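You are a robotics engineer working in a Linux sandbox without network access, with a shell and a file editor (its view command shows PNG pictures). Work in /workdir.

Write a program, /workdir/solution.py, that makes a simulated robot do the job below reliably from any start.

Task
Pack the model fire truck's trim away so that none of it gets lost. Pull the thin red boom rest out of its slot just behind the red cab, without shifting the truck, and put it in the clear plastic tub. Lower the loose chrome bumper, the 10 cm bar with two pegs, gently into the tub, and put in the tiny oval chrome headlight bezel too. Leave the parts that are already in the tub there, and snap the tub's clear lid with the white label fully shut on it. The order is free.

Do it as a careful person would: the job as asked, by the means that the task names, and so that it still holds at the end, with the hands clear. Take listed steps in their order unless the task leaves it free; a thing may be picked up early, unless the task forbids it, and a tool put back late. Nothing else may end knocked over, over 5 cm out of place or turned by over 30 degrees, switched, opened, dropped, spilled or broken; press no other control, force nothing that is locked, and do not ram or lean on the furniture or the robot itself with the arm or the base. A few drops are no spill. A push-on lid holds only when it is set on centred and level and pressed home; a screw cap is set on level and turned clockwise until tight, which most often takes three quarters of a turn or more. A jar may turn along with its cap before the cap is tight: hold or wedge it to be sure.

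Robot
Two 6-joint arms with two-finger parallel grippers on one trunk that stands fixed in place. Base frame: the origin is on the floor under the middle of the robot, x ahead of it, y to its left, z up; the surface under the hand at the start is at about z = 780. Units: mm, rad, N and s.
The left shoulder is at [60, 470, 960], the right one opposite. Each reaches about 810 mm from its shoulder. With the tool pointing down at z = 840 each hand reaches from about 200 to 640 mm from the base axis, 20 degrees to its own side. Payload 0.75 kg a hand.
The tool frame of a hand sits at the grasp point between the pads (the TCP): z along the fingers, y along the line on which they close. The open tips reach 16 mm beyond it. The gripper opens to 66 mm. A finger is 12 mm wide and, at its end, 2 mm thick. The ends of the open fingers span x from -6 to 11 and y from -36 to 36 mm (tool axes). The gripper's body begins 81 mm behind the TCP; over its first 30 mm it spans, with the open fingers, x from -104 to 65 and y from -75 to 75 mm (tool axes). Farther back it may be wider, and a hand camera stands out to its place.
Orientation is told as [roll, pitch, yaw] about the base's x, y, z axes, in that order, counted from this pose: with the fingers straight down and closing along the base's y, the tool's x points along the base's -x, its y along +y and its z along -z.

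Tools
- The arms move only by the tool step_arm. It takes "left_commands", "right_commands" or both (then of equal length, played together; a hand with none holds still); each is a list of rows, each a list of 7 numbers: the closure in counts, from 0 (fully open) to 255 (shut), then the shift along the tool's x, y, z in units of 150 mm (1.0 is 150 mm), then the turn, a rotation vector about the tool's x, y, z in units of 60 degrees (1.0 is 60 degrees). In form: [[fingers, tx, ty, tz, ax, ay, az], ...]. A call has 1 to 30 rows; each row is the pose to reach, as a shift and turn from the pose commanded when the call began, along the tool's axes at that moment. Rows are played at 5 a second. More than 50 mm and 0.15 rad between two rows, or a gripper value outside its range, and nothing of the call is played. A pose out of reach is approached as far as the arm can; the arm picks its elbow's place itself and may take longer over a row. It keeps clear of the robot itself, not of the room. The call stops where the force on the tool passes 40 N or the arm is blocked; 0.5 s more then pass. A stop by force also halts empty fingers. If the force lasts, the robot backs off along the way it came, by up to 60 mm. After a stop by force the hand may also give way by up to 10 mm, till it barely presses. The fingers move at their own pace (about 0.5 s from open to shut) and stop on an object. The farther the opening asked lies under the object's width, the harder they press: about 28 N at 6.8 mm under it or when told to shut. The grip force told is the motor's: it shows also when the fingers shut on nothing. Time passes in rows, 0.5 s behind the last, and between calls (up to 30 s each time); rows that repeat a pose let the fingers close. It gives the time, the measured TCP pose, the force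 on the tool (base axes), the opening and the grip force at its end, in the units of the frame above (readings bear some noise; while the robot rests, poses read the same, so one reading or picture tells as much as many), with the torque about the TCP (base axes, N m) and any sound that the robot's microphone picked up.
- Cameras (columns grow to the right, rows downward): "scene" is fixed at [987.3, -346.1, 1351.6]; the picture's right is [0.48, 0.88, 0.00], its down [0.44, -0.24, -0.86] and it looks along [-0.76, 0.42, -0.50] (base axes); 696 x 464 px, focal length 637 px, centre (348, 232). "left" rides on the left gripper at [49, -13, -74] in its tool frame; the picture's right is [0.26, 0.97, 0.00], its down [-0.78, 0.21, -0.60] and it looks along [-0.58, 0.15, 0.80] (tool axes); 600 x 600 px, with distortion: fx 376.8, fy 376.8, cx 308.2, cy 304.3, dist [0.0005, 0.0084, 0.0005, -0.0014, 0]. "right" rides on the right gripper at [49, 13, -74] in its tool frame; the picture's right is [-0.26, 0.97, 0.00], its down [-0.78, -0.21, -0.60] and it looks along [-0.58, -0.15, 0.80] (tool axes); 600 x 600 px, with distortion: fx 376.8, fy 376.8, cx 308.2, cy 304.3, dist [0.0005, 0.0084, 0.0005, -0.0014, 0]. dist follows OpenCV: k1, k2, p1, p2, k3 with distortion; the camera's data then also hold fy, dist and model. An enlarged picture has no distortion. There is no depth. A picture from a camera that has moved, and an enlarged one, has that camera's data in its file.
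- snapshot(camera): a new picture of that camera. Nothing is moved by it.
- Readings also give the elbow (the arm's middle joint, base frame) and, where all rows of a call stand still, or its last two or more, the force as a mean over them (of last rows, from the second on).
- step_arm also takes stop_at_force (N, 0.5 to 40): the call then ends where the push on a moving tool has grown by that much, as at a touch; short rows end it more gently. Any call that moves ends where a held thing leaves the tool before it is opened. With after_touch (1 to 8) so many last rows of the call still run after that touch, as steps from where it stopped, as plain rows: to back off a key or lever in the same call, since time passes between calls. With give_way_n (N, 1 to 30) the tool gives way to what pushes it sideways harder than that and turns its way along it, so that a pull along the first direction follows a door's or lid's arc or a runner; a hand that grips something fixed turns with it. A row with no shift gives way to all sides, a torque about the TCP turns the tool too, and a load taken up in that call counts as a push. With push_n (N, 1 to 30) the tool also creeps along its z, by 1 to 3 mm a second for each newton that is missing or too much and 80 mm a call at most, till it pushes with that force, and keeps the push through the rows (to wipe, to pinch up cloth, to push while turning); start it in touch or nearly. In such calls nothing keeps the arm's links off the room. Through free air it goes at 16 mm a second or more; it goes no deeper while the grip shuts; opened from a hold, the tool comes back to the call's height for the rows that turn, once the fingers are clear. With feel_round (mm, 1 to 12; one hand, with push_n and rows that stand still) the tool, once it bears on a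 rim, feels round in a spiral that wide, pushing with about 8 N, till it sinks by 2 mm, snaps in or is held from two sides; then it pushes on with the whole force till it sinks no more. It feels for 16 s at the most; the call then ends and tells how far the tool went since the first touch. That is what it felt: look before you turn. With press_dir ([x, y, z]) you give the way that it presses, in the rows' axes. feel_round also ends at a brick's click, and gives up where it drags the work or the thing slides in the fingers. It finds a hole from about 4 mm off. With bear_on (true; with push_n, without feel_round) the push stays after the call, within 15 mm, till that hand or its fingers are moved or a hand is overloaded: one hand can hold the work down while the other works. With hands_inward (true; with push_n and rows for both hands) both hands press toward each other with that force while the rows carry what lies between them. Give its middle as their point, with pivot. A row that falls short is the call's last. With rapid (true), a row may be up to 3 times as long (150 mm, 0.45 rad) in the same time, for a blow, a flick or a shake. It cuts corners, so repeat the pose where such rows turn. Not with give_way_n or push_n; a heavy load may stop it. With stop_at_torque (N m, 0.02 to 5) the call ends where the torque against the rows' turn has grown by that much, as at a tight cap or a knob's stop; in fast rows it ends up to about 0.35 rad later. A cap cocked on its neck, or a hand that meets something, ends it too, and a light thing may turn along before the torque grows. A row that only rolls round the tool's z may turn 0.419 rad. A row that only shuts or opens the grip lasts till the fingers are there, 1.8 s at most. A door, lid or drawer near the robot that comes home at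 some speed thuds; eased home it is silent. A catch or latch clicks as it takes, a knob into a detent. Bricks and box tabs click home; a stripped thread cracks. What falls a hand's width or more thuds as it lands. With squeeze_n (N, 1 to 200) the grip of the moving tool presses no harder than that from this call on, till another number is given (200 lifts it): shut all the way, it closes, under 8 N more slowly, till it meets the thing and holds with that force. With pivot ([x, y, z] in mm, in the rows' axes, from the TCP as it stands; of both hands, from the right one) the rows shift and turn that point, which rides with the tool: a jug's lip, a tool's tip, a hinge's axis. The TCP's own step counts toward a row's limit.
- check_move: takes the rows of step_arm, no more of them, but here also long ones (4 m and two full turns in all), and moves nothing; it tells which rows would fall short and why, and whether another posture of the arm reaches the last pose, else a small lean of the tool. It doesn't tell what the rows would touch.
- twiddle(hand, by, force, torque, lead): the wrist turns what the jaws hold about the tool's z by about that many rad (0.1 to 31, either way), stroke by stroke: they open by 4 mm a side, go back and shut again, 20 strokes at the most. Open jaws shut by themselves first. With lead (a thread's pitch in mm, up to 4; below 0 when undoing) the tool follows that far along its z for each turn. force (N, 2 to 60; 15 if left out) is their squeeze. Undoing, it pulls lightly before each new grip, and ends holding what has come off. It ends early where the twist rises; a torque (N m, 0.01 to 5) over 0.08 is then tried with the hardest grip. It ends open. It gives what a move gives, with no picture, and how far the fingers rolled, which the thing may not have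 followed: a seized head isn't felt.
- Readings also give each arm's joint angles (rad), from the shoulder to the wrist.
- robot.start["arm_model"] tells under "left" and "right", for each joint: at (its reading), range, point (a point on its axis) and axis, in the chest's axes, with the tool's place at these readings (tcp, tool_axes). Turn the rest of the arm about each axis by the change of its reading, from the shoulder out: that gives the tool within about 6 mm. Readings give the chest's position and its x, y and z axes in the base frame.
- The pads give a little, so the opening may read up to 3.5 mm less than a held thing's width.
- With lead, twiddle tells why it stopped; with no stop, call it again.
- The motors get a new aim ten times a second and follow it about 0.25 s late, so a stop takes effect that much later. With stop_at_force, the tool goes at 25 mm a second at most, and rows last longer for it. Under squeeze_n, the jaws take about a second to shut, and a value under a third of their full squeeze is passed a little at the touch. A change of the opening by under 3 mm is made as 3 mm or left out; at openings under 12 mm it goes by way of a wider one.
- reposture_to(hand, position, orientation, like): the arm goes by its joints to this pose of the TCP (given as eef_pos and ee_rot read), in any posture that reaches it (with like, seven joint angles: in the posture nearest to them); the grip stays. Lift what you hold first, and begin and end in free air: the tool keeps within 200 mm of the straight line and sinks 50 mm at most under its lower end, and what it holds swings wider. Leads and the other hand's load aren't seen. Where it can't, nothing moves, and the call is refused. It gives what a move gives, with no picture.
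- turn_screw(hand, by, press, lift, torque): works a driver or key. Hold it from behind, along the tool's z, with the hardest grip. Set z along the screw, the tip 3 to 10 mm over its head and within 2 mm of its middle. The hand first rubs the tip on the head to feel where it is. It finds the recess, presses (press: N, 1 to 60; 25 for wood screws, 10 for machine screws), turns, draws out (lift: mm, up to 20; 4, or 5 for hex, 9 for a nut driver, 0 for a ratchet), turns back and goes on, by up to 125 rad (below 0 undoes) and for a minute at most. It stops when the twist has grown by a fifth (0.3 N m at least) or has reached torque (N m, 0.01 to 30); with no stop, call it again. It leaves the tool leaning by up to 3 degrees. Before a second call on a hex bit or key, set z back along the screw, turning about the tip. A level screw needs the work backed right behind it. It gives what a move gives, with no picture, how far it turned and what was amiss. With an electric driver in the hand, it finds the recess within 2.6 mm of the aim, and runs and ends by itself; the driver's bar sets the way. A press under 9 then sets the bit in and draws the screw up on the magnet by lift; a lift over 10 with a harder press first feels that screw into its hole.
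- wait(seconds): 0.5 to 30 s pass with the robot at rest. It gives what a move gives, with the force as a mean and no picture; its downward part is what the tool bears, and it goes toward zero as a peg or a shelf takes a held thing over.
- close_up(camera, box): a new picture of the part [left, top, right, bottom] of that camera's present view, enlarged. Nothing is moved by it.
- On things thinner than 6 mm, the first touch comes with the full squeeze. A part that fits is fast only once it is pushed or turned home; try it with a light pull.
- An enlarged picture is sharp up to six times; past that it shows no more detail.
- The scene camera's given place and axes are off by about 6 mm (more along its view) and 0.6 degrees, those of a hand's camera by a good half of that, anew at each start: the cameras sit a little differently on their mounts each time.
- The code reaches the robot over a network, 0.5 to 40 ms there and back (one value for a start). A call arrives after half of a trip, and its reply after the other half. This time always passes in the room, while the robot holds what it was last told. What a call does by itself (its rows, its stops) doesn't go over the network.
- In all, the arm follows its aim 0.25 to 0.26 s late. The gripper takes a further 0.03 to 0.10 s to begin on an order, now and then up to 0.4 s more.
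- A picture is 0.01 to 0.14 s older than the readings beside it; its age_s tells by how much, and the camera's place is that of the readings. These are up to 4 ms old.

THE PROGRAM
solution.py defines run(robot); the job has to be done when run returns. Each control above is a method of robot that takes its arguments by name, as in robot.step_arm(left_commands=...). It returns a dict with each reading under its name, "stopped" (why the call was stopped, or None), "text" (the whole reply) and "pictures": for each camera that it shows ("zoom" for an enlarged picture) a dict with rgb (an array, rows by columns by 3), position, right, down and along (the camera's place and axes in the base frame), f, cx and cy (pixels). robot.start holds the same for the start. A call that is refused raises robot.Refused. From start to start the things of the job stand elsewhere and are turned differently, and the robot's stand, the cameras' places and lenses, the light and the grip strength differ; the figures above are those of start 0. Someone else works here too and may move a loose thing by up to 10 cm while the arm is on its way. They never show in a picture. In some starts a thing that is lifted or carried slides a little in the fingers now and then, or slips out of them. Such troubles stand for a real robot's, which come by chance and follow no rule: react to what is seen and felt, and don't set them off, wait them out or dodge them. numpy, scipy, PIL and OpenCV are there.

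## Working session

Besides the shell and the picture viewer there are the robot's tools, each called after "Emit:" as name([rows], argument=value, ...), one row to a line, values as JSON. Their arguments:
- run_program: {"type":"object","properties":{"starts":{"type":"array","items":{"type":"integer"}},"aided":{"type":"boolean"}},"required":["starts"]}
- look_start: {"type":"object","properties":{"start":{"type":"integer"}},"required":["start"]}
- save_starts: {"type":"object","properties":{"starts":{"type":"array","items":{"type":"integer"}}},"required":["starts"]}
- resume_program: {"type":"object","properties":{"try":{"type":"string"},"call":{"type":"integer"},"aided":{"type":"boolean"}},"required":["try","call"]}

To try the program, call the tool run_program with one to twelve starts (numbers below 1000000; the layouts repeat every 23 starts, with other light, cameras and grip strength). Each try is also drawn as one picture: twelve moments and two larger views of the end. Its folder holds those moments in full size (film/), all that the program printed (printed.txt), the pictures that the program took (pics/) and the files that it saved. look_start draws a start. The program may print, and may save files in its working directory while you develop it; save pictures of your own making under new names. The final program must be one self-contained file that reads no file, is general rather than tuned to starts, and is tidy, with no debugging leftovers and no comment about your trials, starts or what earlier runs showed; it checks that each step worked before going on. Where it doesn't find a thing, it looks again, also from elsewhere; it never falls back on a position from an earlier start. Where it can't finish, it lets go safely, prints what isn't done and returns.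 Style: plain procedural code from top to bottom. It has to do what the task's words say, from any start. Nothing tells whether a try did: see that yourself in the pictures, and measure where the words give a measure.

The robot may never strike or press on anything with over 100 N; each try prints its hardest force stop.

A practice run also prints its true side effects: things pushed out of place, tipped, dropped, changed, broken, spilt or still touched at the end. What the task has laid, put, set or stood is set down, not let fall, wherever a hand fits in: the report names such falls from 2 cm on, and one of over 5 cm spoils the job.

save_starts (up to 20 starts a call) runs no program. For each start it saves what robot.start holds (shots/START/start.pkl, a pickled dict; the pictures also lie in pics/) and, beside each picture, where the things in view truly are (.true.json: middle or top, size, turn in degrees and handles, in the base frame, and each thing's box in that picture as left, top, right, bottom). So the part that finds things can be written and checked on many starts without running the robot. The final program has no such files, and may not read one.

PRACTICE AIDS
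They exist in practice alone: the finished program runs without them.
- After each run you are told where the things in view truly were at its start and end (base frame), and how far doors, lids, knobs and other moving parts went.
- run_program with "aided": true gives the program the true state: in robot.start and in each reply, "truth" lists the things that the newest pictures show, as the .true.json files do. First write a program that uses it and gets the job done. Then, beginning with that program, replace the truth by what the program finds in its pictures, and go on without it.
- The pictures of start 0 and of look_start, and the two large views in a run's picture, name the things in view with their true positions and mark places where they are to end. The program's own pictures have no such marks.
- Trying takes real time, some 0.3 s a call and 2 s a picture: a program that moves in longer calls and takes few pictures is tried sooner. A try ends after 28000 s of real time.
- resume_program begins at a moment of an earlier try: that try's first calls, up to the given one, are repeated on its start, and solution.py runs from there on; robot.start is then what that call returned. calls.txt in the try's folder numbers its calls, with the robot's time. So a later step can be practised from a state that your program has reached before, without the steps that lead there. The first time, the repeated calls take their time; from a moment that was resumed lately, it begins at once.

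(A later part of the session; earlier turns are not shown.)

```bash
cd /workdir; sed -n 1330,1732p solution.py
```

```text
    return None


def carrying_height(arm, tool):
    """The TCP's height at which the load, held like this, passes over the tub."""
    lowest = apply(tool @ arm.load.held, hull_of(arm.load.name))[:, 2].min()
    return TABLE + HOVER + tool[2, 3] - lowest


def lift_off_table(world, arm, hull):
    """Slowly raises the load, which these points enclose, by a little and takes it out from under the tub's rim."""
    start, tub = tool_now(arm), world.places["tub"]
    points = apply(start, np.vstack([apply(arm.load.held, hull), hand_points(arm.opening)[:4]]))
    depths = depth_inside(TUB_RIM, apply(inverse(tub), points))
    aside = unit((points[depths.argmax()] - tub[:3, 3]) * (1, 1, 0)) * np.clip(depths.max() + 18, 0, 25)
    move(arm, shifted(start, 10 * UP), shifted(start, 12 * UP + aside), step=4, rest=0, free=False)


def lift_clear(world, arm):
    """Lifts a part off the table, or straight out of its slot and away from the truck. Tells whether it is held."""
    start = tool_now(arm)
    if start[2, 3] < TABLE + HOVER:
        lift_off_table(world, arm, hull_of(arm.load.name))
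    else:
        move(arm, shifted(start, 30 * UP), step=2.5, rest=0, free=False)
        if holding(arm):
            move(arm, shifted(start, 42 * UP), shifted(start, 42 * UP - 100 * world.truck[:3, 0]), step=12)
    return holding(arm)


def stow(world, arm):
    """Lifts the load, lowers it to a free spot of the tub's floor and lets go. Tells whether it got there.

    A load that this arm can't bring to the tub is to be put back nearer to it, for the other arm."""
    spot = resting_place(world, arm, arm.load)
    if not lift_clear(world, arm):
        return False
    if not spot:
        way = world.places["tub"][:3, 3] - levelled(arm.load.source)[:3, 3]
        arm.load.source = shifted(arm.load.source, unit(way) * np.clip(np.linalg.norm(way) - 190, 0, 120))
        return False
    for _ in range(3):
        make_way(world, arm)
        if spot and tub_in_place(world):
            now, tool = tool_now(arm), world.places["tub"] @ spot[1]
            height = max(carrying_height(arm, each) for each in (now, tool))
            up, over = (shifted(each, max(height - each[2, 3], 0) * UP) for each in (now, tool))
            move(arm, up, up, over, over, shifted(tool, (RUN_UP + 1) * UP), step=20)
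            if holding(arm):
                arrive(arm, shifted(tool, UP), -UP, tries=1)
            if holding(arm) and abs(fingers_off(arm, tool)[2]) < 12 and tub_in_place(world):
                nudge(arm, -2.0 * UP, step=1.0)
                let_go(arm, arm.load.release)
                return True
        if not (holding(arm) and inspect_tub(world) and holding(arm)):
            return False
        spot = resting_place(world, arm, arm.load)
    return False


def grip_where_seen(world, views, name):
    """Grips a part at one of the places where these pictures seem to show it. Gives the arm, or None."""
    for place in likely_places(world, views, name):
        arm = grip_lying(world, name, place)
        if arm:
            return arm
    return None


def stray_patch(world, view, name):
    """The pose of the largest patch of the part's colour near its last place and in front of the truck; or None."""
    grid = plan_grid(shifted(world.last_seen, 12 * UP), (120, 120), 1.0)
    shown = ndimage.binary_closing(np.nan_to_num(LOOKS[name].cue(plan_picture(view, grid), 1.0)) > 0.5, iterations=2)
    shown &= lying_free(world, grid) & (grid[..., 0] > NEAREST)
    shown &= apply(inverse(world.truck), grid)[..., 0] < TRUCK_BOX[0, 0]
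    labels, count = ndimage.label(ndimage.binary_opening(shown))
    points = max((grid[labels == k] for k in range(1, count + 1)), key=len, default=())
    if len(points) < 80:
        return None
    length = np.linalg.eigh(np.cov(points[:, :2].T))[1][:, 1]
    return flat_pose(*points[:, :2].mean(0), np.arctan2(length[1], length[0]))


def lay_flat(world, place):
    """Sweeps shut fingers across a part that has come to stand on edge or to lean on the tub."""
    for along, side in product((0, 12, -12, 24, -24, 36, -36), (1, -1)):
        stroke = 80 * side * place[:3, 1]
        arm, tool = fingertips_for(world, apply(place, (along, -30 * side, 10)), stroke)
        fingers = np.vstack([apply(shifted(tool, share * stroke), hand_points(0.0)) for share in np.linspace(0, 1, 9)])
        if np.isfinite(strain(arm, tool)) and clearance(world, fingers) > 1:
            make_way(world, arm)
            travel(arm, shifted(tool, HOVER * UP))
            set_fingers(arm, 0.0)
            move(arm, tool, shifted(tool, stroke), shifted(tool, stroke + HOVER * UP), step=8)
            return


def pick(world, name):
    """Grips the part: where it was last seen, else wherever a new search shows it. Gives the arm, or None."""
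    arm = None
    if name == "boom rest":
        arm = grip_in_slot(world)
        if not arm and world.last_seen is None and find_truck(world):
            arm = grip_in_slot(world)
    elif world.last_seen is None:
        arm = grip_where_seen(world, world.first_views, name)
    for turn in (0, 70, -70, 0):
        if not arm and world.last_seen is not None:
            place = world.last_seen[:3, 3]
            view = look_down(world, arms_for(world, place)[0], place, 340, turn * DEG)
            arm = view and grip_where_seen(world, [view], name)
            patch = stray_patch(world, view, name) if view and turn and not arm and name != "bezel" else None
            if patch is not None:
                lay_flat(world, patch)
    for sweep in SURVEYS:
        if not arm:
            survey(world, *sweep)
            arm = grip_where_seen(world, world.views, name)
    return arm


def pack(world, name):
    """Puts one part into the tub. Tells whether it is then seen there."""
    before = ndimage.binary_dilation(world.taken, iterations=3)

    def seen_in_tub():
        return inspect_tub(world) and np.sum(world.taken & ~before) > 50

    world.last_seen = None
    for _ in range(6):
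        arm = pick(world, name)
        if not arm:
            break
        stowed = stow(world, arm)
        world.last_seen = levelled(tool_now(arm))
        put_back(world, arm)
        if stowed and seen_in_tub():
            return True
    return world.last_seen is not None and seen_in_tub()


def put_back(world, arm):
    """Sets a load that is still in the hand down where it came from, or, if that was the truck, on the table."""
    if holding(arm):
        tool = arm.load.source @ inverse(arm.load.held)
        if tilt_of(arm.load.source) > 45 * DEG:
            tool[:2, 3] = 400, SHOULDER[arm.hand][1]
            tool = shifted(tool, (TABLE - apply(tool @ arm.load.held, hull_of(arm.load.name))[:, 2].min()) * UP)
        make_way(world, arm)
        travel(arm, shifted(tool, RUN_UP * UP), max(tool[2, 3] + RUN_UP, tool_now(arm)[2, 3]), step=20)
        arrive(arm, tool, -UP, tries=1)
        world.last_seen = levelled(tool)
        let_go(arm, arm.load.release)


# ---------------------------------------------------------------- the lid
# Heights of the lid's underside over the table: perched on the rim, and pressed home.

LID_LOOSE, LID_HOME = 48.3, 44.3
LID_RIM, RIM_WIDTH = 61.5, 7.6
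LID_EDGE = (94.0, 66.0, 52.0, 0.0)
CORNERS = np.array([(x, y, 0.0) for x in (-75, 75) for y in (-50, 50)])


def pinches():
    """The ways to pinch one of the rim's long sides, each as (cost, tool pose in the lid's frame)."""
    for side, along, lean, yaw in product((1, -1), (0, 18, -18, 36, -36), (0, 8, -8, 15, -15, 22, -22), (0.0, np.pi)):
        tip = np.array([along, side * LID_RIM, 2 + 5 * abs(np.sin(lean * DEG))])
        yield abs(along) / 18 + abs(lean) / 7, tool_at(tip, yaw, lean * DEG)


def seat_for(world, arm, held):
    """The lid's pose over the tub, turned the way that suits the arm better, and the strain of setting it there."""
    seats = [world.places["tub"] @ turn for turn in (np.eye(4), HALF_TURN)]
    strains = [strain(arm, shifted(seat, LID_LOOSE * UP) @ inverse(held)) for seat in seats]
    return seats[np.argmin(strains)], min(strains)


def best_pinch(world):
    """The arm and the tool pose in the lid's frame that suit both lifting the lid and setting it on; or None."""
    lid, hand, options = world.places["lid"], hand_points(24.0), []
    for arm, (cost, pinch) in product(world.arms.values(), pinches()):
        tool = lid @ pinch
        cost += strain(arm, tool) + 2 * seat_for(world, arm, inverse(pinch))[1]
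        cost += 3 * max(TABLE - apply(tool, hand)[:, 2].min(), 0)
        if np.isfinite(cost) and lid[2, 3] < TABLE + 8:
            way = outward_and_down(arm, tool)
            path = np.vstack([apply(shifted(tool, -back * way), hand) for back in (0, 17, RUN_UP)])
            cost += 3 * max(6 - clearance(world, path), 0)
        options.append((cost, arm, pinch))
    cost, arm, pinch = min(options, key=lambda option: option[0])
    return (arm, pinch) if cost < 40 else None


def grip_lid(world):
    """Pinches the lid by its rim, after a last look. Gives the arm that holds it, or None."""
    for _ in range(3):
        plan = best_pinch(world)
        if not plan:
            return None
        arm, pinch = plan
        planned = world.places["lid"]
        tool = planned @ pinch
        view = look_from(world, arm, shifted(tool, (HOVER + 14) * UP + 10 * tool[:3, 0] * (1, 1, 0)))
        fit = fit_lid(view, planned, LYING, 4.0)
        if fit.support.min() < 0.5:
            return None
        lid = world.places["lid"] = fit.pose
        if np.linalg.norm(lid[:2, 3] - planned[:2, 3]) < 5:
            set_fingers(arm, 24.0)
            if arrive(arm, lid @ pinch, tries=2) and take(arm, "lid", lid, RIM_WIDTH):
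                return arm
            let_go(arm, 24.0)
    return None


def watch_tub(world, arm):
    """Brings this hand's camera to see the tub at a slant from its own side, clear of the other hand's work."""
    target = world.places["tub"][:3, 3] + 30 * UP
    tool = viewpoint(arm, target, 310, -np.sign(SHOULDER[arm.hand][1]) * 80 * DEG, 45 * DEG)
    if tool is None:
        return False
    travel(arm, tool)
    if arm.opening < FULL_OPENING - 2:
        set_fingers(arm, FULL_OPENING)
    return True


def see_lid(view, guess):
    """The lid's pose near this guess, or None if the picture doesn't show it there."""
    fit = fit_lid(view, fit_lid(view, guess).pose, reach=3.0)
    return fit.pose if fit.support.min() > 0.4 else None


def corners_off(seat, lid, height):
    """How far each of the lid's corners lies from where it would at this height over its seat."""
    return apply(inverse(seat) @ lid, CORNERS) - CORNERS - height * UP


def carry_lid(world, arm):
    """Lifts the lid and brings it over the tub. Tells whether it is then held there."""
    held = arm.load.held
    seat, effort = seat_for(world, arm, held)
    if not np.isfinite(effort):
        return False
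    if (tool_now(arm) @ held)[2, 3] < TABLE + HOVER:
        lift_off_table(world, arm, outline(LID_EDGE)[0])
        now = tool_now(arm)
        if holding(arm):
            move(arm, shifted(now, (TABLE + HOVER + 6 - (now @ held)[2, 3]) * UP), step=12)
    if holding(arm):
        move(arm, shifted(seat, (HOVER + 6) * UP) @ inverse(held), step=20, rest=2)
    return holding(arm)


def set_lid_on(world, arm):
    """Lays the lid on the tub's rim, steered by the other hand's camera. Tells whether it did."""
    watcher = world.arms[OTHER[arm.hand]]
    for _ in range(6):
        if not (holding(arm) and carry_lid(world, arm) and watch_tub(world, watcher)):
            return False
        view = snapshot(watcher)
        lid = see_lid(view, tool_now(arm) @ arm.load.held)
        if lid is not None:
            arm.load.held = inverse(tool_now(arm)) @ lid
        if not refit_ring(world, view, "tub"):
            if not find_ring(world, watcher, "tub"):
                return False
            park(watcher)
            continue
        seat = seat_for(world, arm, arm.load.held)[0]
        if lid is None or np.abs(corners_off(seat, lid, HOVER + 6)).max() > 12:
            watch_tub(world, watcher)
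            continue
        arrive(arm, shifted(seat, (LID_LOOSE + 1.5) * UP) @ inverse(arm.load.held), tries=1)
        view = snapshot(watcher)
        lid = see_lid(view, tool_now(arm) @ arm.load.held) if holding(arm) else None
        if (lid is not None and np.abs(corners_off(seat, lid, LID_LOOSE)[:, :2]).max() < 2.2
                and fit_tub(view, seat, FIXED, 2.0).support.max() > 0.35):
            nudge(arm, -3.0 * UP, step=1.5)
            let_go(arm, arm.load.release)
            world.places["lid"] = lid
            return True
    return False


def lid_on_tub(world):
    """The heights of the lid's corners over their home, as a hand sees them; None unless it lies on the tub."""
    for watcher in arms_for(world, world.places["lid"][:3, 3])[::-1]:
        make_way(world, watcher)
        lid = see_lid(snapshot(watcher), world.places["lid"]) if watch_tub(world, watcher) else None
        if lid is not None:
            world.places["lid"] = lid
            heights = apply(lid, CORNERS)[:, 2] - TABLE - LID_HOME
            return heights if -3 < heights.min() and heights.max() < 11 else None
    return None


def centre_lid(world):
    """Pushes a lid that is perched on the rim toward its low side, where it drops in."""
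    lid = world.places["lid"]
    low = unit(lid[:3, 2] * (1, 1, 0))
    edge = apply(lid, outline(LID_EDGE)[0])
    run_up = 60 * UP - RUN_UP * low
    arm, tool = fingertips_for(world, edge[np.argmin(unit(edge - lid[:3, 3]) @ low)] - 6 * UP - 3 * low, run_up)
    make_way(world, arm)
    travel(arm, shifted(tool, run_up))
    set_fingers(arm, 0.0)
    arrive(arm, tool, low, tries=1)
    move(arm, shifted(tool, -12 * low), shifted(tool, 60 * UP - 12 * low), step=10)


def press_lid(world):
    """Presses on the lid's middle with shut fingers, harder and harder. Tells whether it was heard to snap."""
    arm, tool = fingertips_for(world, world.places["lid"][:3, 3] + 1.5 * UP, 30 * UP)
    snaps = arm.snaps
    make_way(world, arm)
    travel(arm, shifted(tool, 50 * UP))
    set_fingers(arm, 0.0)
    if arrive(arm, shifted(tool, 2 * UP), within=2.0, tries=1):
        move(arm, shifted(tool, -2 * UP), step=2, free=False)
        touch = arm.q
        for force in range(4, 40, 3):
            if bear_down(arm, touch, force) or arm.snaps > snaps:
                break
        bear_down(arm, arm.q, 1.0)
    move(arm, shifted(tool_now(arm), 60 * UP), step=10)
    return arm.snaps > snaps


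def snap_shut(world):
    """Centres the lid that lies on the tub and presses it home. Tells whether it snapped and then lies level."""
    for _ in range(3):
        heights = lid_on_tub(world)
        for _ in range(2):
            if heights is not None and np.ptp(heights) > 1.8:
                centre_lid(world)
                heights = lid_on_tub(world)
        if heights is None or heights.max() > 5.5:
            return False
        if press_lid(world):
            heights = lid_on_tub(world)
            return heights is not None and heights.max() < 3.5
    return False


def shut_tub(world):
    """Sets the lid on and presses it home. Tells whether it is seen to be shut."""
    for _ in range(6):
        if not find_ring(world, arms_for(world, world.places["lid"][:3, 3])[0], "lid"):
            return False
        arm = grip_lid(world)
        if arm:
            held = arm.load.held
            set_on = set_lid_on(world, arm)
            put_back(world, arm)
            if not set_on:
                world.places["lid"] = levelled(tool_now(arm) @ held)
            elif snap_shut(world):
                return True
    return False


# ---------------------------------------------------------------- the job

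def get_bearings(world):
    """Finds the tub, the lid and the truck, and learns the arms' errors. Tells whether the work can begin."""
    for sweep in SURVEYS:
        survey(world, *sweep)
        if len(world.places) == 2:
            if not calibrate(world):
                return False
            world.first_views = [renewed(view) for view in world.views]
            return find_truck(world) and inspect_tub(world)
    return False


def do_job(world, undone):
    """Packs the parts and shuts the tub, striking each step off the list when it is seen to be done.

    The lid goes on even if a part is missing, so that the others stay safe."""
    if not get_bearings(world):
        return
    for name in ("bumper", "boom rest", "bezel"):
        if pack(world, name):
            undone.remove(name)
    if shut_tub(world):
        undone.remove("lid")


def run(robot):
    world = SimpleNamespace(robot=robot, arms={hand: new_arm(robot, hand) for hand in SHOULDER}, places={},
                            sightings=[], views=[], first_views=[], last_seen=None, truck=None, taken=None,
                            afar_error=None)
    undone = ["bumper", "boom rest", "bezel", "lid"]
    try:
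        do_job(world, undone)
    except (robot.Refused, ValueError, cv2.error) as trouble:
        print("Stopped:", trouble)
    for arm in world.arms.values():
        put_back(world, arm)
        park(arm)
    print("Not done: " + ", ".join(undone) if undone else "The trim is in the tub and the lid is shut.")
```

```bash
cd /workdir; ls runs/035_start1003 runs/035_start1003/pics | head -120 | tr '\n' ' '; echo; sed -n 60,135p runs/035_start1003/calls.txt | cut -c1-170; ls src dev
```

```text
runs/035_start1003: calls.txt film film.png pics printed.txt solution.py  runs/035_start1003/pics: 000_left.json 000_left.png 000_right.json 000_right.png 000_scene.json 000_scene.png 003_left.json 003_left.png 006_left.json 006_left.png 008_left.json 008_left.png 012_right.json 012_right.png 014_right.json 014_right.png 017_right.json 017_right.png 022_left.json 022_left.png 025_left.json 025_left.png 027_left.json 027_left.png 030_left.json 030_left.png 032_left.json 032_left.png 036_right.json 036_right.png 039_right.json 039_right.png 041_right.json 041_right.png 044_right.json 044_right.png 047_right.json 047_right.png 054_left.json 054_left.png 055_zoom.json 055_zoom.png 059_left.json 059_left.png 062_left.json 062_left.png 066_left.json 066_left.png 067_zoom.json 067_zoom.png 071_left.json 071_left.png 072_zoom.json 072_zoom.png 084_zoom.json 084_zoom.png 089_left.json 089_left.png 092_left.json 092_left.png 101_left.json 101_left.png 103_left.json 103_left.png 105_left.json 105_left.png 108_left.json 108_left.png 110_left.json 110_left.png 113_right.json 113_right.png 116_right.json 116_right.png 118_right.json 118_right.png 122_left.json 122_left.png 124_left.json 124_left.png 126_left.json 126_left.png 130_right.json 130_right.png 132_right.json 132_right.png 134_right.json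 134_right.png 139_left.json 139_left.png 143_left.json 143_left.png 145_left.json 145_left.png 147_left.json 147_left.png 150_right.json 150_right.png 153_right.json 153_right.png 155_right.json 155_right.png 159_left.json 159_left.png 161_left.json 161_left.png 163_left.json 163_left.png 167_left.json 167_left.png 168_zoom.json 
60 128.4 s step_arm
61 129.7 s step_arm
62 131.0 s step_arm
63 132.1 s step_arm
64 134.0 s step_arm
65 136.2 s step_arm
66 136.2 s close_up
67 141.2 s step_arm
68 144.7 s step_arm
69 146.9 s step_arm
70 146.9 s snapshot
71 149.8 s step_arm
72 149.8 s snapshot
73 153.2 s step_arm
74 154.9 s step_arm
75 159.7 s step_arm
76 162.9 s step_arm
77 166.5 s step_arm
78 168.6 s step_arm
79 168.6 s snapshot
80 172.5 s step_arm
81 172.5 s snapshot
82 175.9 s step_arm
83 175.9 s snapshot
84 178.3 s step_arm
85 178.3 s snapshot
86 180.8 s step_arm
87 180.8 s snapshot
88 185.2 s step_arm
89 186.9 s step_arm
90 186.9 s snapshot
91 189.2 s step_arm
92 189.2 s snapshot
93 191.7 s step_arm
94 191.7 s snapshot
95 201.4 s step_arm
96 203.9 s step_arm
97 203.9 s snapshot
98 206.4 s step_arm
99 206.4 s snapshot
100 209.5 s step_arm
101 209.6 s snapshot
102 214.6 s step_arm
103 217.1 s step_arm
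104 217.1 s snapshot
105 219.5 s step_arm
106 219.5 s snapshot
107 221.8 s step_arm
108 221.9 s snapshot
109 233.6 s step_arm
110 238.3 s step_arm
111 239.8 s step_arm
112 239.8 s snapshot
113 244.9 s step_arm
114 246.0 s step_arm
115 246.0 s snapshot
116 248.4 s step_arm
117 248.4 s snapshot
118 250.7 s step_arm
119 250.7 s snapshot
120 254.7 s step_arm
121 257.2 s step_arm
122 257.2 s snapshot
123 259.6 s step_arm
124 259.6 s snapshot
125 262.4 s step_arm
126 262.4 s snapshot
127 274.4 s step_arm
128 277.7 s step_arm
129 277.7 s snapshot
130 280.4 s step_arm
131 280.4 s snapshot
132 283.6 s step_arm
133 283.6 s snapshot
134 288.3 s step_arm
135 289.2 s step_arm
dev:
X0.pkl
X1.pkl
build.sh
cal.pkl
devlog.py
digest.py
drop.py
ed.py
exp_a.py
exp_b.py
exp_c.py
exp_cal.py
exp_d.py
exp_e.py
exp_f.py
exp_fr.py
exp_g.py
exp_h.py
exp_i.py
exp_j.py
fing2.py
fingers.py
fit0.py
fit1.py
kin.py
lab.pkl
ld.py
lib0.py
m1.png
m2.png
mont.py
r18.png
r5.png
sol.py
sv.py
t1.py
t10.py
t11.py
t12.py
t13.py
t14.py
t15.py
t2.py
t20.py
t21.py
t22.py
t23.py
t24.py
t25.py
t26.py
t27.py
t3.py
t30.py
t31.py
t32.py
t33.py
t34.py
t35.py
t36.py
t37.py
t4.py
t5.py
t6.py
t7.py
t8.py
t9.py
tab.py
trace.py
u.py

src:
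10_geom.py
20_view.py
25_hand.py
30_rim.py
40_move.py
50_calib.py
60_parts.py
70_seek.py
75_plan.py
80_parts.py
85_lid.py
90_main.py
```

```bash
cd /workdir; cat dev/mont.py; echo ----; cat dev/build.sh; echo ----; cat dev/drop.py; echo ----; cat dev/trace.py; echo ----; cat dev/devlog.py; echo ---; cat dev/ed.py; echo ---; cat dev/sol.py; cat dev/ld.py; echo; cat dev/digest.py
```

```text
import sys,cv2,numpy as np
def mont(files,out,cols,w):
    ims=[]
    for f in files:
        im=cv2.imread(f) if isinstance(f,str) else f
        im=cv2.resize(im,(w,int(im.shape[0]*w/im.shape[1])),interpolation=cv2.INTER_AREA)
        ims.append(im)
    h=max(i.shape[0] for i in ims)
    ims=[np.pad(i,((0,h-i.shape[0]),(0,0),(0,0))) for i in ims]
    while len(ims)%cols: ims.append(ims[0]*0)
    cv2.imwrite(out,np.vstack([np.hstack(ims[i:i+cols]) for i in range(0,len(ims),cols)]))
if __name__=='__main__':
    mont(sys.argv[4:],sys.argv[1],int(sys.argv[2]),int(sys.argv[3]))
----
#!/bin/bash
# usage: build.sh [experiment.py ...]
cd /workdir
if [ -n "$1" ]; then (cat src/*.py dev/devlog.py; for f in "$@"; do cat dev/$f; done) > solution.py; else cat src/*.py > solution.py; fi
cat src/*.py dev/devlog.py > dev/sol.py
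python3 -m py_compile solution.py && wc -l solution.py
----


# ---- forced drops (development only)
PENDING={'bumper':1,'boom rest':1,'bezel':1,'lid':1}; RNG=[None]; GONE={}
_play=play
def play(arm,aims,**k):
    if RNG[0] is None: RNG[0]=np.random.default_rng(int(abs(arm.robot.start['left_eef_pos'][0]*10+arm.robot.start['left_wrist_force'][0]*1e3)))
    if arm.load and PENDING.get(arm.load.name):
        name=arm.load.name; src=arm.load.source[:2,3]; total=np.linalg.norm(WORLD[0].places['tub'][:2,3]-src)
        lo,hi={'boom rest':(75,total-80),'lid':(5,total*.9)}.get(name,(0.5*(total-70),total-65))
        at=GONE.setdefault(name,RNG[0].uniform(lo,max(hi,lo+1)))
        d=np.array([np.linalg.norm((a@arm.load.held)[:2,3]-src) for a in aims])
        if d.max()>at:
            PENDING[name]-=1; n=int(np.argmax(d>at))+1
            _play(arm,aims[:n],**k); arm.grip=255*(1-(arm.load.width+9)/66); _play(arm,[arm.aim]*4); arm.grip=255.0; _play(arm,[arm.aim]*4)
            out('   !! DROPPED',name,tip(arm)); return 'dropped'
    return _play(arm,aims,**k)
----


# ---- tracing (development only)
import functools
SPY=[None]; WORLD=[None]; DEPTH=[0]
def brief(x):
    if isinstance(x,np.ndarray):
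        if x.shape==(4,4): return '<%.1f %.1f %.1f y%.1f t%.1f>'%(*x[:3,3],yaw_of(x)/DEG,min(tilt_of(x),np.pi-tilt_of(x))/DEG)
        return str(np.round(x,1)) if x.size<8 else 'arr'
    if isinstance(x,SimpleNamespace): return getattr(x,'hand',None) or ('view' if hasattr(x,'rgb') else '%s c%.1f w%.0f %s %s'%(x.arm.hand,x.cost,x.grip.width,brief(x.tool),brief(x.way)) if hasattr(x,'way') else '' if hasattr(x,'places') else 'fit%s %.2f'%(np.round(x.support,2),x.in_view) if hasattr(x,'support') else 'ns')
    if isinstance(x,(tuple,list)): return '('+' '.join(brief(y) for y in x[:4])+')'
    if isinstance(x,(float,np.floating)): return '%.2f'%x
    return str(x)
def out(*a): LINES.append('%4d %5.0fs '%(SPY[0].n,SPY[0].t)+' '*DEPTH[0]+' '.join(str(x) for x in a))
LINES=[]
def traced(name,after=None,args=True):
    f=globals()[name]
    def g(*a,**k):
        if a and hasattr(a[0],'places'): WORLD[0]=a[0]
        old=TAG[0]; TAG[0]=name if name in TAGGED else old; DEPTH[0]+=1
        try: r=f(*a,**k)
        finally: DEPTH[0]-=1; TAG[0]=old
        out(name,' '.join(brief(x) for x in a) if args else '','->',brief(r),after(r,*a) if after else '')
        return r
    globals()[name]=g
TAGGED={'survey','calibrate','find_ring','inspect_tub','grip_lying','grip_in_slot','find_truck','stow','grip_lid','set_lid_on','lid_on_tub','pick'}
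def tip(arm): return 'tip %s open %.1f F %s'%(np.round(apply(tool_now(arm),PADS),1),arm.opening,np.round(arm.force))
for n in('survey','calibrate','find_ring','find_truck','likely_places','confirm','match_closely','best_grasp','grip_lying','grip_in_slot','stow','pick','pack','best_pinch','grip_lid','set_lid_on','lid_on_tub','press_lid','centre_lid','snap_shut','tub_in_place','stray_patch','lay_flat','carry_lid','tub_off_from_afar','shut_tub','lift_clear'): traced(n)
traced('refit_ring',lambda r,w,v,n:brief(w.places[n]))
traced('inspect_tub',lambda r,w:(brief(w.afar_error),int(w.taken.sum()) if w.taken is not None else '',keep('taken',taken=w.taken,tub=w.places['tub'])))
traced('take',lambda r,a,*x:tip(a)); traced('let_go',lambda r,a,*x:tip(a))
traced('arrive',lambda r,a,g,*x:'off %s F %s'%(np.round(fingers_off(a,g),1),np.round(a.force)))
traced('bear_down',lambda r,a,*x:tip(a))
traced('see_lid',lambda r,*x:brief(inverse(WORLD[0].places['tub'])@r) if r is not None else '')
_from_afar=from_afar
def from_afar(*a):
    v=_from_afar(*a); keep('afar',rgb=v.rgb,plain={k:x for k,x in vars(v).items() if k not in('shade','rgb')},tub=WORLD[0].places['tub'],mark=WORLD[0].afar_error); return v
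_fit_tub=fit_tub
def fit_tub(view,guess,slack=LOOSE,reach=8.0):
    r=_fit_tub(view,guess,slack,reach)
    if slack is FIXED and r.support.min()<0.7: out('tub there?',brief(r))
    return r
WATCH=('chrome bumper','headlight bezel','boom rest','parts tub','tub lid','model fire truck')
class Spy2:
    def __init__(s,r): s.r=r; s.start=r.start; s.Refused=r.Refused; TRUTH.update(truth_of(r.start)); s.n=0; s.t=0; SPY[0]=s
    def __getattr__(s,k):
        f=getattr(s.r,k)
        def g(**kw):
            x=f(**kw); s.n+=1
            if isinstance(x,dict):
                s.t=x.get('time_s',s.t)
                for n,t in truth_of(x).items():
                    o=TRUTH.get(n)
                    if n in WATCH and k!='step_arm' and o and (np.abs(np.subtract(o['centre'],t['centre'])).max()>1.5 or abs(o['yaw']-t['yaw'])>2): out('   TRUTH',n,t['centre'],t['yaw'],t['tilt']); TRUTH[n]=t
                    elif not o: TRUTH[n]=t
                if k=='step_arm':
                    extra=[l for l in x['text'].split('\n') if any(w in l.lower() for w in('sound','reach','click','thud','short','slid','heard'))]
                    if x['stopped'] or extra: out('   !! stopped',x['stopped'],extra)
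            return x
        return g
_run=run
def run(robot):
    try: _run(Spy2(robot))
    finally:
        open('trace.txt','w').write('\n'.join(LINES)+'\n')
        if WORLD[0]: keep('state',**state(WORLD[0]))
        dump(); print('\n'.join(l[:150] for l in LINES if '!!' in l)[-600:])
----


import pickle,time
np.set_printoptions(precision=1,suppress=True,linewidth=200)
LOG=[]
def keep(tag,**kw): LOG.append(dict(tag=tag,**kw))
def keep_view(tag,v,**kw):
    keep(tag,view={k:x for k,x in vars(v).items() if k not in('arm','shade')},hand=v.arm.hand,mount=v.arm.mount.copy(),errors=v.arm.errors.copy(),**kw)
def dump(): pickle.dump(LOG,open('log.pkl','wb'))
def truth_of(reply):
    return {t['name']:t for t in reply.get('truth',[])}
def truth_pose(t,z=TABLE,quarter=np.pi/2): return flat_pose(t['centre'][0],t['centre'][1],t['yaw']*DEG+quarter,z)
def err6(a,b): return difference(a,b)*np.r_[[1/DEG]*3,1,1,1]
def xyy(f): return np.r_[f[:3,3],yaw_of(f)/DEG]
TAG=['']; TRUTH={}
_view_of=view_of
def view_of(arm,picture):
    v=_view_of(arm,picture); keep_view(TAG[0],v,n=len(LOG)); return v
class Spy:
    def __init__(s,r): s.r=r; s.start=r.start; s.Refused=r.Refused; TRUTH.update(truth_of(r.start)); s.n=0
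    def __getattr__(s,k):
        f=getattr(s.r,k)
        def g(**kw):
            x=f(**kw); s.n+=1
            if isinstance(x,dict):
                TRUTH.update(truth_of(x))
                if k=='step_arm':
                    extra=[l for l in x['text'].split('\n') if any(w in l.lower() for w in('sound','reach','click','thud','short','slid','heard'))]
                    if x['stopped'] or extra: print('   [call',s.n,'stopped',x['stopped'],extra,']')
            return x
        return g
def new_world(robot): return SimpleNamespace(robot=robot,arms={h:new_arm(robot,h) for h in SHOULDER},places={},sightings=[])
def state(w):
    return dict(places=w.places,arms={h:{k:v for k,v in vars(a).items() if k not in('robot','reply')} for h,a in w.arms.items()},truth=dict(TRUTH))
def save_state(w,name='state.pkl'): pickle.dump(state(w),open(name,'wb'))
def restore(robot,path):
    w=new_world(robot); s=pickle.load(open(path,'rb')); w.places=s['places']
    for k,v in s['truth'].items(): TRUTH.setdefault(k,v)
    for h,a in w.arms.items(): vars(a).update(s['arms'][h])
    return w
def scene_zoom(robot,P,half):
    p=robot.start['pictures'].get('scene') or SCENE[0]
    d=np.array(P)-p['position']; z=d@np.array(p['along']); u=p['cx']+p['f']*(d@np.array(p['right']))/z; v=p['cy']+p['f']*(d@np.array(p['down']))/z
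    s=half*p['f']/z; u=np.clip(u,s*1.5,696-s*1.5); v=np.clip(v,s,464-s)
    keep('scene',rgb=robot.close_up(camera='scene',box=[int(u-s*1.5),int(v-s),int(u+s*1.5),int(v+s)])['pictures']['zoom']['rgb'])
SCENE=[dict(position=np.array([987.3,-346.1,1351.6]),right=[0.48,0.88,0],down=[.44,-.24,-.86],along=[-.76,.42,-.5],f=637,cx=348,cy=232)]
def show(*names):
    for n in names: t=TRUTH.get(n); print('     truth',n,t and (t['centre'],t['yaw'],t['tilt'],t['foot_top_z']))
def rd(arm,s=''): print(s,'tip',apply(tool_now(arm),PADS),'F',arm.force,'open',arm.opening,'grip',arm.reply[arm.hand+'_grasp_force'])
def resume_world(robot,path):
    S=[e for e in pickle.load(open(f'/workdir/runs/{path}/log.pkl','rb')) if e['tag']=='state'][-1]
    w=new_world(robot); w.places=dict(S['places']); w.last_seen={}; w.views=[]; w.truck=flat_pose(638,53+S['truth']['boom rest']['centre'][1]*0,0); w.taken=None
    for k,v in S['truth'].items(): TRUTH.setdefault(k,v)
    for h,a in w.arms.items():
        s=S['arms'][h]; a.errors,a.mount,a.mount_known=s['errors'],s['mount'],True
        a.grip=255*(1-a.opening/66) if a.opening>20 else 255.0
    return w
_take_readings=take_readings
def take_readings(arm,reply):
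    _take_readings(arm,reply); arm.force=np.array(reply[arm.hand+"_wrist_force"],float); arm.reply=reply
---
def sub(path, old, new, count=1):
    path='/workdir/'+path
    s=open(path).read(); assert old in s, (path, old); open(path,'w').write(s.replace(old,new,count))
def replace_def(path, name, new):
    """replace a top-level def (up to the next top-level statement)"""
    import re
    path='/workdir/'+path
    s=open(path).read(); i=s.index('\ndef '+name+'(')+1
    m=re.search(r'\n\n\n(?=\S)',s[i:]); j=i+m.start()+1 if m else len(s)
    open(path,'w').write(s[:i]+new.strip('\n')+'\n'+s[j:] if new else s[:i]+s[j+2:])
---
"""Packs the fire truck's bumper, boom rest and headlight bezel into the tub and snaps its lid shut.

The hands' cameras first learn how far the joints read off. Each part is then found by its shape, gripped
after a last look, set down on a free spot of the tub's floor and seen to lie there. One hand sets the
lid on while the other watches; it is centred, pressed till it snaps, and seen to lie level.
"""
from itertools import product
from types import SimpleNamespace

import cv2
import numpy as np
from scipy import fft, ndimage
from scipy.optimize import least_squares
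from scipy.spatial.transform import Rotation

# ---------------------------------------------------------------- geometry
# Lengths are in mm and angles in rad. A pose is a 4 x 4 matrix in the base frame.

DEG = np.pi / 180
UP = np.array([0.0, 0.0, 1.0])
TABLE = 780.0
CRUISING = 930.0                # height of the TCP at which the hand clears all that is on the table
NEAREST = 250.0                 # least x at which a hand keeps well clear of the trunk
TOOL_DOWN = np.diag([-1.0, 1.0, -1.0])
TIP = 16.0                      # fingertips beyond the TCP
PADS = np.array([3.0, 0.0, TIP])  # middle of the fingertips in the tool frame
FULL_OPENING = 66.0
SHOULDER = {"left": np.array([60.0, 470.0, 960.0]), "right": np.array([60.0, -470.0, 960.0])}
OTHER = {"left": "right", "right": "left"}
UPPER_ARM, FOREARM, HAND_LENGTH, ELBOW_OFFSET = 305.8, 299.9, 199.6, 0.1962


def rot_x(a):
    c, s = np.cos(a), np.sin(a)
    return np.array([[1, 0, 0], [0, c, -s], [0, s, c]])


def rot_y(a):
    c, s = np.cos(a), np.sin(a)
    return np.array([[c, 0, s], [0, 1, 0], [-s, 0, c]])


def rot_z(a):
    c, s = np.cos(a), np.sin(a)
    return np.array([[c, -s, 0], [s, c, 0], [0, 0, 1]])


def rot_of(vector):
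    return cv2.Rodrigues(np.asarray(vector, float))[0]


def vector_of(rotation):
    axis = (rotation - rotation.T)[(2, 0, 1), (1, 2, 0)] / 2
    sine = np.linalg.norm(axis)
    return axis * np.arctan2(sine, (np.trace(rotation) - 1) / 2) / max(sine, 1e-12)


def unit(v):
    return v / np.linalg.norm(v, axis=-1, keepdims=True)


def wrap(a, period=2 * np.pi):
    return (a + period / 2) % period - period / 2


def pose(rotation, position):
    result = np.eye(4)
    result[:3, :3], result[:3, 3] = rotation, position
    return result


def flat_pose(x, y, yaw, z=TABLE):
    return pose(rot_z(yaw), (x, y, z))


def inverse(frame):
    return pose(frame[:3, :3].T, -frame[:3, :3].T @ frame[:3, 3])


def apply(frame, points):
    return np.asarray(points, float) @ frame[:3, :3].T + frame[:3, 3]


def shifted(frame, shift):
    return pose(frame[:3, :3], frame[:3, 3] + shift)


def nudged(frame, change):
    """The pose turned about its own origin by change[:3] and shifted by change[3:] (base axes)."""
    return pose(rot_of(change[:3]) @ frame[:3, :3], frame[:3, 3] + change[3:6])


def difference(a, b):
    """The change that nudges pose b into pose a."""
    return np.r_[vector_of(a[:3, :3] @ b[:3, :3].T), a[:3, 3] - b[:3, 3]]


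def yaw_of(frame):
    return np.arctan2(frame[1, 0], frame[0, 0])


def tilt_of(frame):
    return np.arccos(np.clip(frame[2, 2], -1, 1))


def forward_kinematics(hand, q):
    waist = rot_z(q[0])
    forearm = waist @ rot_y(q[1] + q[2])
    tool = forearm @ rot_z(q[3]) @ rot_y(q[4]) @ rot_z(q[5])
    elbow = SHOULDER[hand] + (waist @ rot_y(q[1] + ELBOW_OFFSET))[:, 2] * UPPER_ARM
    return pose(tool, elbow + forearm[:, 2] * FOREARM + tool[:, 2] * HAND_LENGTH)


def wrist_of(hand, tool):
    """The wrist's place as seen from the shoulder."""
    return tool[:3, 3] - tool[:3, 2] * HAND_LENGTH - SHOULDER[hand]


def inverse_kinematics(hand, tool):
    wrist = wrist_of(hand, tool)
    span = min(np.linalg.norm(wrist), UPPER_ARM + FOREARM - 0.3)
    lean = np.arctan2(np.hypot(wrist[0], wrist[1]), wrist[2])
    above = np.arccos(np.clip((UPPER_ARM ** 2 + span ** 2 - FOREARM ** 2) / (2 * UPPER_ARM * span), -1, 1))
    below = np.arccos(np.clip((FOREARM ** 2 + span ** 2 - UPPER_ARM ** 2) / (2 * FOREARM * span), -1, 1))
    waist, shoulder = np.arctan2(wrist[1], wrist[0]), lean - above - ELBOW_OFFSET
    rest = (rot_z(waist) @ rot_y(lean + below)).T @ tool[:3, :3]
    return np.array([waist, shoulder, lean + below - shoulder, np.arctan2(rest[1, 2], rest[0, 2]),
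                     np.arccos(np.clip(rest[2, 2], -1, 1)), np.arctan2(rest[2, 1], -rest[2, 0])])


def true_tool(arm, q):
    """Where the tool is at these joint readings; arm.errors holds the joints' offsets and the shoulder's shift."""
    return shifted(forward_kinematics(arm.hand, q + arm.errors[:6]), arm.errors[6:])


def joints_for(arm, tool):
    return inverse_kinematics(arm.hand, shifted(tool, -arm.errors[6:])) - arm.errors[:6]


def span_of(arm, q):
    """How far the wrist reads from the shoulder. Toward 590, the joints' friction alone reads as a 40 N push."""
< truncated lines 321-1726 >
...see the tub at a slant from its own side, clear of the other hand's work."""
    target = world.places["tub"][:3, 3] + 30 * UP
    tool = viewpoint(arm, target, 310, -np.sign(SHOULDER[arm.hand][1]) * 80 * DEG, 45 * DEG)
    if tool is None:
        return False
    travel(arm, tool)
    if arm.opening < FULL_OPENING - 2:
        set_fingers(arm, FULL_OPENING)
    return True


def see_lid(view, guess):
    """The lid's pose near this guess, or None if the picture doesn't show it there."""
    fit = fit_lid(view, fit_lid(view, guess).pose, reach=3.0)
    return fit.pose if fit.support.min() > 0.4 else None


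def corners_off(seat, lid, height):
    """How far each of the lid's corners lies from where it would at this height over its seat."""
    return apply(inverse(seat) @ lid, CORNERS) - CORNERS - height * UP


def carry_lid(world, arm):
    """Lifts the lid and brings it over the tub. Tells whether it is then held there."""
    held = arm.load.held
    seat, effort = seat_for(world, arm, held)
    if not np.isfinite(effort):
        return False
    if (tool_now(arm) @ held)[2, 3] < TABLE + HOVER:
        lift_off_table(world, arm, outline(LID_EDGE)[0])
        now = tool_now(arm)
        if holding(arm):
            move(arm, shifted(now, (TABLE + HOVER + 6 - (now @ held)[2, 3]) * UP), step=12)
    if holding(arm):
        move(arm, shifted(seat, (HOVER + 6) * UP) @ inverse(held), step=20, rest=2)
    return holding(arm)


def set_lid_on(world, arm):
    """Lays the lid on the tub's rim, steered by the other hand's camera. Tells whether it did."""
    watcher = world.arms[OTHER[arm.hand]]
    for _ in range(6):
        if not (holding(arm) and carry_lid(world, arm) and watch_tub(world, watcher)):
            return False
        view = snapshot(watcher)
        lid = see_lid(view, tool_now(arm) @ arm.load.held)
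        if lid is not None:
            arm.load.held = inverse(tool_now(arm)) @ lid
        if not refit_ring(world, view, "tub"):
            if not find_ring(world, watcher, "tub"):
                return False
            park(watcher)
            continue
        seat = seat_for(world, arm, arm.load.held)[0]
        if lid is None or np.abs(corners_off(seat, lid, HOVER + 6)).max() > 12:
            watch_tub(world, watcher)
            continue
        arrive(arm, shifted(seat, (LID_LOOSE + 1.5) * UP) @ inverse(arm.load.held), tries=1)
        view = snapshot(watcher)
        lid = see_lid(view, tool_now(arm) @ arm.load.held) if holding(arm) else None
        if (lid is not None and np.abs(corners_off(seat, lid, LID_LOOSE)[:, :2]).max() < 2.2
                and fit_tub(view, seat, FIXED, 2.0).support.max() > 0.35):
            nudge(arm, -3.0 * UP, step=1.5)
            let_go(arm, arm.load.release)
            world.places["lid"] = lid
            return True
    return False


def lid_on_tub(world):
    """The heights of the lid's corners over their home, as a hand sees them; None unless it lies on the tub."""
    for watcher in arms_for(world, world.places["lid"][:3, 3])[::-1]:
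        make_way(world, watcher)
        lid = see_lid(snapshot(watcher), world.places["lid"]) if watch_tub(world, watcher) else None
        if lid is not None:
            world.places["lid"] = lid
            heights = apply(lid, CORNERS)[:, 2] - TABLE - LID_HOME
            return heights if -3 < heights.min() and heights.max() < 11 else None
    return None


def centre_lid(world):
    """Pushes a lid that is perched on the rim toward its low side, where it drops in."""
    lid = world.places["lid"]
    low = unit(lid[:3, 2] * (1, 1, 0))
    edge = apply(lid, outline(LID_EDGE)[0])
    run_up = 60 * UP - RUN_UP * low
    arm, tool = fingertips_for(world, edge[np.argmin(unit(edge - lid[:3, 3]) @ low)] - 6 * UP - 3 * low, run_up)
    make_way(world, arm)
    travel(arm, shifted(tool, run_up))
    set_fingers(arm, 0.0)
    arrive(arm, tool, low, tries=1)
    move(arm, shifted(tool, -12 * low), shifted(tool, 60 * UP - 12 * low), step=10)


def press_lid(world):
    """Presses on the lid's middle with shut fingers, harder and harder. Tells whether it was heard to snap."""
    arm, tool = fingertips_for(world, world.places["lid"][:3, 3] + 1.5 * UP, 30 * UP)
    snaps = arm.snaps
    make_way(world, arm)
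    travel(arm, shifted(tool, 50 * UP))
    set_fingers(arm, 0.0)
    if arrive(arm, shifted(tool, 2 * UP), within=2.0, tries=1):
        move(arm, shifted(tool, -2 * UP), step=2, free=False)
        touch = arm.q
        for force in range(4, 40, 3):
            if bear_down(arm, touch, force) or arm.snaps > snaps:
                break
        bear_down(arm, arm.q, 1.0)
    move(arm, shifted(tool_now(arm), 60 * UP), step=10)
    return arm.snaps > snaps


def snap_shut(world):
    """Centres the lid that lies on the tub and presses it home. Tells whether it snapped and then lies level."""
    for _ in range(3):
        heights = lid_on_tub(world)
        for _ in range(2):
            if heights is not None and np.ptp(heights) > 1.8:
                centre_lid(world)
                heights = lid_on_tub(world)
        if heights is None or heights.max() > 5.5:
            return False
        if press_lid(world):
            heights = lid_on_tub(world)
            return heights is not None and heights.max() < 3.5
    return False


def shut_tub(world):
    """Sets the lid on and presses it home. Tells whether it is seen to be shut."""
    for _ in range(6):
        if not find_ring(world, arms_for(world, world.places["lid"][:3, 3])[0], "lid"):
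            return False
        arm = grip_lid(world)
        if arm:
            held = arm.load.held
            set_on = set_lid_on(world, arm)
            put_back(world, arm)
            if not set_on:
                world.places["lid"] = levelled(tool_now(arm) @ held)
            elif snap_shut(world):
                return True
    return False


# ---------------------------------------------------------------- the job

def get_bearings(world):
    """Finds the tub, the lid and the truck, and learns the arms' errors. Tells whether the work can begin."""
    for sweep in SURVEYS:
        survey(world, *sweep)
        if len(world.places) == 2:
            if not calibrate(world):
                return False
            world.first_views = [renewed(view) for view in world.views]
            return find_truck(world) and inspect_tub(world)
    return False


def do_job(world, undone):
    """Packs the parts and shuts the tub, striking each step off the list when it is seen to be done.

    The lid goes on even if a part is missing, so that the others stay safe."""
    if not get_bearings(world):
        return
    for name in ("bumper", "boom rest", "bezel"):
        if pack(world, name):
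            undone.remove(name)
    if shut_tub(world):
        undone.remove("lid")


def run(robot):
    world = SimpleNamespace(robot=robot, arms={hand: new_arm(robot, hand) for hand in SHOULDER}, places={},
                            sightings=[], views=[], first_views=[], last_seen=None, truck=None, taken=None,
                            afar_error=None)
    undone = ["bumper", "boom rest", "bezel", "lid"]
    try:
        do_job(world, undone)
    except (robot.Refused, ValueError, cv2.error) as trouble:
        print("Stopped:", trouble)
    for arm in world.arms.values():
        put_back(world, arm)
        park(arm)
    print("Not done: " + ", ".join(undone) if undone else "The trim is in the tub and the lid is shut.")


import pickle,time
np.set_printoptions(precision=1,suppress=True,linewidth=200)
LOG=[]
def keep(tag,**kw): LOG.append(dict(tag=tag,**kw))
def keep_view(tag,v,**kw):
    keep(tag,view={k:x for k,x in vars(v).items() if k not in('arm','shade')},hand=v.arm.hand,mount=v.arm.mount.copy(),errors=v.arm.errors.copy(),**kw)
def dump(): pickle.dump(LOG,open('log.pkl','wb'))
def truth_of(reply):
    return {t['name']:t for t in reply.get('truth',[])}
def truth_pose(t,z=TABLE,quarter=np.pi/2): return flat_pose(t['centre'][0],t['centre'][1],t['yaw']*DEG+quarter,z)
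def err6(a,b): return difference(a,b)*np.r_[[1/DEG]*3,1,1,1]
def xyy(f): return np.r_[f[:3,3],yaw_of(f)/DEG]
TAG=['']; TRUTH={}
_view_of=view_of
def view_of(arm,picture):
    v=_view_of(arm,picture); keep_view(TAG[0],v,n=len(LOG)); return v
class Spy:
    def __init__(s,r): s.r=r; s.start=r.start; s.Refused=r.Refused; TRUTH.update(truth_of(r.start)); s.n=0
    def __getattr__(s,k):
        f=getattr(s.r,k)
        def g(**kw):
            x=f(**kw); s.n+=1
            if isinstance(x,dict):
                TRUTH.update(truth_of(x))
                if k=='step_arm':
                    extra=[l for l in x['text'].split('\n') if any(w in l.lower() for w in('sound','reach','click','thud','short','slid','heard'))]
                    if x['stopped'] or extra: print('   [call',s.n,'stopped',x['stopped'],extra,']')
            return x
        return g
def new_world(robot): return SimpleNamespace(robot=robot,arms={h:new_arm(robot,h) for h in SHOULDER},places={},sightings=[])
def state(w):
    return dict(places=w.places,arms={h:{k:v for k,v in vars(a).items() if k not in('robot','reply')} for h,a in w.arms.items()},truth=dict(TRUTH))
def save_state(w,name='state.pkl'): pickle.dump(state(w),open(name,'wb'))
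def restore(robot,path):
    w=new_world(robot); s=pickle.load(open(path,'rb')); w.places=s['places']
    for k,v in s['truth'].items(): TRUTH.setdefault(k,v)
    for h,a in w.arms.items(): vars(a).update(s['arms'][h])
    return w
def scene_zoom(robot,P,half):
    p=robot.start['pictures'].get('scene') or SCENE[0]
    d=np.array(P)-p['position']; z=d@np.array(p['along']); u=p['cx']+p['f']*(d@np.array(p['right']))/z; v=p['cy']+p['f']*(d@np.array(p['down']))/z
    s=half*p['f']/z; u=np.clip(u,s*1.5,696-s*1.5); v=np.clip(v,s,464-s)
    keep('scene',rgb=robot.close_up(camera='scene',box=[int(u-s*1.5),int(v-s),int(u+s*1.5),int(v+s)])['pictures']['zoom']['rgb'])
SCENE=[dict(position=np.array([987.3,-346.1,1351.6]),right=[0.48,0.88,0],down=[.44,-.24,-.86],along=[-.76,.42,-.5],f=637,cx=348,cy=232)]
def show(*names):
    for n in names: t=TRUTH.get(n); print('     truth',n,t and (t['centre'],t['yaw'],t['tilt'],t['foot_top_z']))
def rd(arm,s=''): print(s,'tip',apply(tool_now(arm),PADS),'F',arm.force,'open',arm.opening,'grip',arm.reply[arm.hand+'_grasp_force'])
def resume_world(robot,path):
    S=[e for e in pickle.load(open(f'/workdir/runs/{path}/log.pkl','rb')) if e['tag']=='state'][-1]
    w=new_world(robot); w.places=dict(S['places']); w.last_seen={}; w.views=[]; w.truck=flat_pose(638,53+S['truth']['boom rest']['centre'][1]*0,0); w.taken=None
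    for k,v in S['truth'].items(): TRUTH.setdefault(k,v)
    for h,a in w.arms.items():
        s=S['arms'][h]; a.errors,a.mount,a.mount_known=s['errors'],s['mount'],True
        a.grip=255*(1-a.opening/66) if a.opening>20 else 255.0
    return w
_take_readings=take_readings
def take_readings(arm,reply):
    _take_readings(arm,reply); arm.force=np.array(reply[arm.hand+"_wrist_force"],float); arm.reply=reply
from sol import *
import glob,time
np.set_printoptions(precision=2,suppress=True,linewidth=200)
def load(path): return pickle.load(open(f'/workdir/runs/{path}/log.pkl','rb'))
def mkarm(hand): return SimpleNamespace(hand=hand,mount=nominal_mount(hand),errors=np.zeros(9),mount_known=True)
def mkview(e,arm=None):
    v=SimpleNamespace(**e['view']); v.shade=None
    if arm is None:
        arm=mkarm(e['hand']); arm.mount=e['mount']; arm.errors=e['errors']
    v.camera=true_tool(arm,v.q)@arm.mount
    v.arm=arm
    return v
def loadrun(path):
    L=load(path); S=[e for e in L if e['tag']=='state'][-1]
    arms={h:SimpleNamespace(**a) for h,a in S['arms'].items()}
    V=[]
    for e in L:
        if 'view' in e: v=mkview(e,arms[e['hand']]); v.tag=e['tag']; V.append(v)
    return SimpleNamespace(L=L,S=S,arms=arms,V=V,truth=S['truth'],places=S['places'])
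def save(name,im): cv2.imwrite(name,np.nan_to_num(im)[...,::-1].clip(0,255).astype(np.uint8) if im.ndim==3 else im)
def tile(ims,cols,size=None):
    if size: ims=[cv2.resize(np.nan_to_num(i),(size,int(size*i.shape[0]/i.shape[1])),interpolation=cv2.INTER_AREA) for i in ims]
    ims=[np.dstack([i]*3) if i.ndim==2 else i for i in ims]
    h=max(i.shape[0] for i in ims); w=max(i.shape[1] for i in ims)
    ims=[np.pad(np.nan_to_num(i),((0,h-i.shape[0]),(0,w-i.shape[1]),(0,0))) for i in ims]
    while len(ims)%cols: ims.append(ims[0]*0)
    return np.vstack([np.hstack(ims[i:i+cols]) for i in range(0,len(ims),cols)])
def dots(im,px,col=(255,0,0),r=1):
    for p in np.asarray(px).reshape(-1,2): cv2.circle(im,(int(round(p[0])),int(round(p[1]))),r,col,-1)
def text(im,s,at=(4,16),col=(255,255,0),sc=.5): cv2.putText(im,s,at,0,sc,col,1,cv2.LINE_AA)
def ray(v,px):
    d=np.r_[(np.array(px,float)-v.centre)/v.focal,1]; return v.camera[:3,3],unit(v.camera[:3,:3]@d)
def tri(obs):
    A=np.zeros((3,3)); b=np.zeros(3)
    for v,px in obs:
        o,d=ray(v,px); M=np.eye(3)-np.outer(d,d); A+=M; b+=M@o
    p=np.linalg.solve(A,b); return p,np.array([np.linalg.norm(np.cross(p-ray(v,px)[0],ray(v,px)[1])) for v,px in obs])

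import sys,glob,re
for d in sorted(sum((glob.glob(f'/workdir/runs/{a}*/trace.txt') for a in sys.argv[1:]),[]),key=lambda p:(p.split('/')[-2][:3],int(p.split('start')[1].split('/')[0]))):
    L=open(d).read().split('\n'); o=[]
    g=lambda pat:[m.groups() if len(m.groups())>1 else m.group(1) for l in L for m in [re.search(pat,l)] if m]
    sc=[n[:2]+n[-1]+s[1:] for n,s in g(r'match_closely view ([a-z ]+?) <.*-> \((-?[\d.]+)')]
    print(d.split('/')[-2],'cal@',g(r'^ *(\d+) .*calibrate'),' '.join(sc))
    print('   take',' '.join(f'{a[0]}{n[:2]}:{w}'+('' if r=='True' else '!') for a,n,r,w in g(r' take (\w+) ([a-z ]+?) <.*-> (\w+) .*open ([\d.]+)')),
      '| afar',''.join('-' if a=='None' else '+' for a in g(r'tub_off_from_afar +-> (\S+)')),'|',''.join(x[0] for x in g(r'tub_in_place.*-> (\w+)')),'insp',''.join(a[0] for a in g(r'inspect_tub  -> (\w+)')))
    ev=[]
    for l in L:
        m=re.search(r'lid_on_tub .*-> (.*)',l)
        if m: ev.append(re.sub(r'\s+',' ',m.group(1)).strip())
        if 'centre_lid' in l: ev.append('NUDGE')
        m=re.search(r'bear_down \w+ \[.*?\] (\d+) ->',l)
        if m: f=m.group(1)
        if 'press_lid' in l: ev.append('P'+f+l.split('-> ')[1][0])
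        if 'left the tool' in l: ev.append('SLIP@'+l.split()[0])
        if 'DROPPED' in l: ev.append('DROP@'+l.split()[0])
        if 'force on the tool' in l and '!!' in l: ev.append('FSTOP@'+l.split()[0])
        if 'out of reach' in l: ev.append('REACH@'+l.split()[0])
        if 'set_lid_on' in l: ev.append('SET'+l.split('-> ')[1][0])
        if re.search(r' survey ',l) and int(l.split()[0])>30: ev.append('SURVEY@'+l.split()[0])
        if re.search(r'arrive .*-> False',l): ev.append('arr!'+l.split()[0])
        if re.search(r'(pack|stow) .*-> False',l): ev.append(l.split()[2]+'!'+l.split()[0])
    print('   ',' '.join(ev))
```

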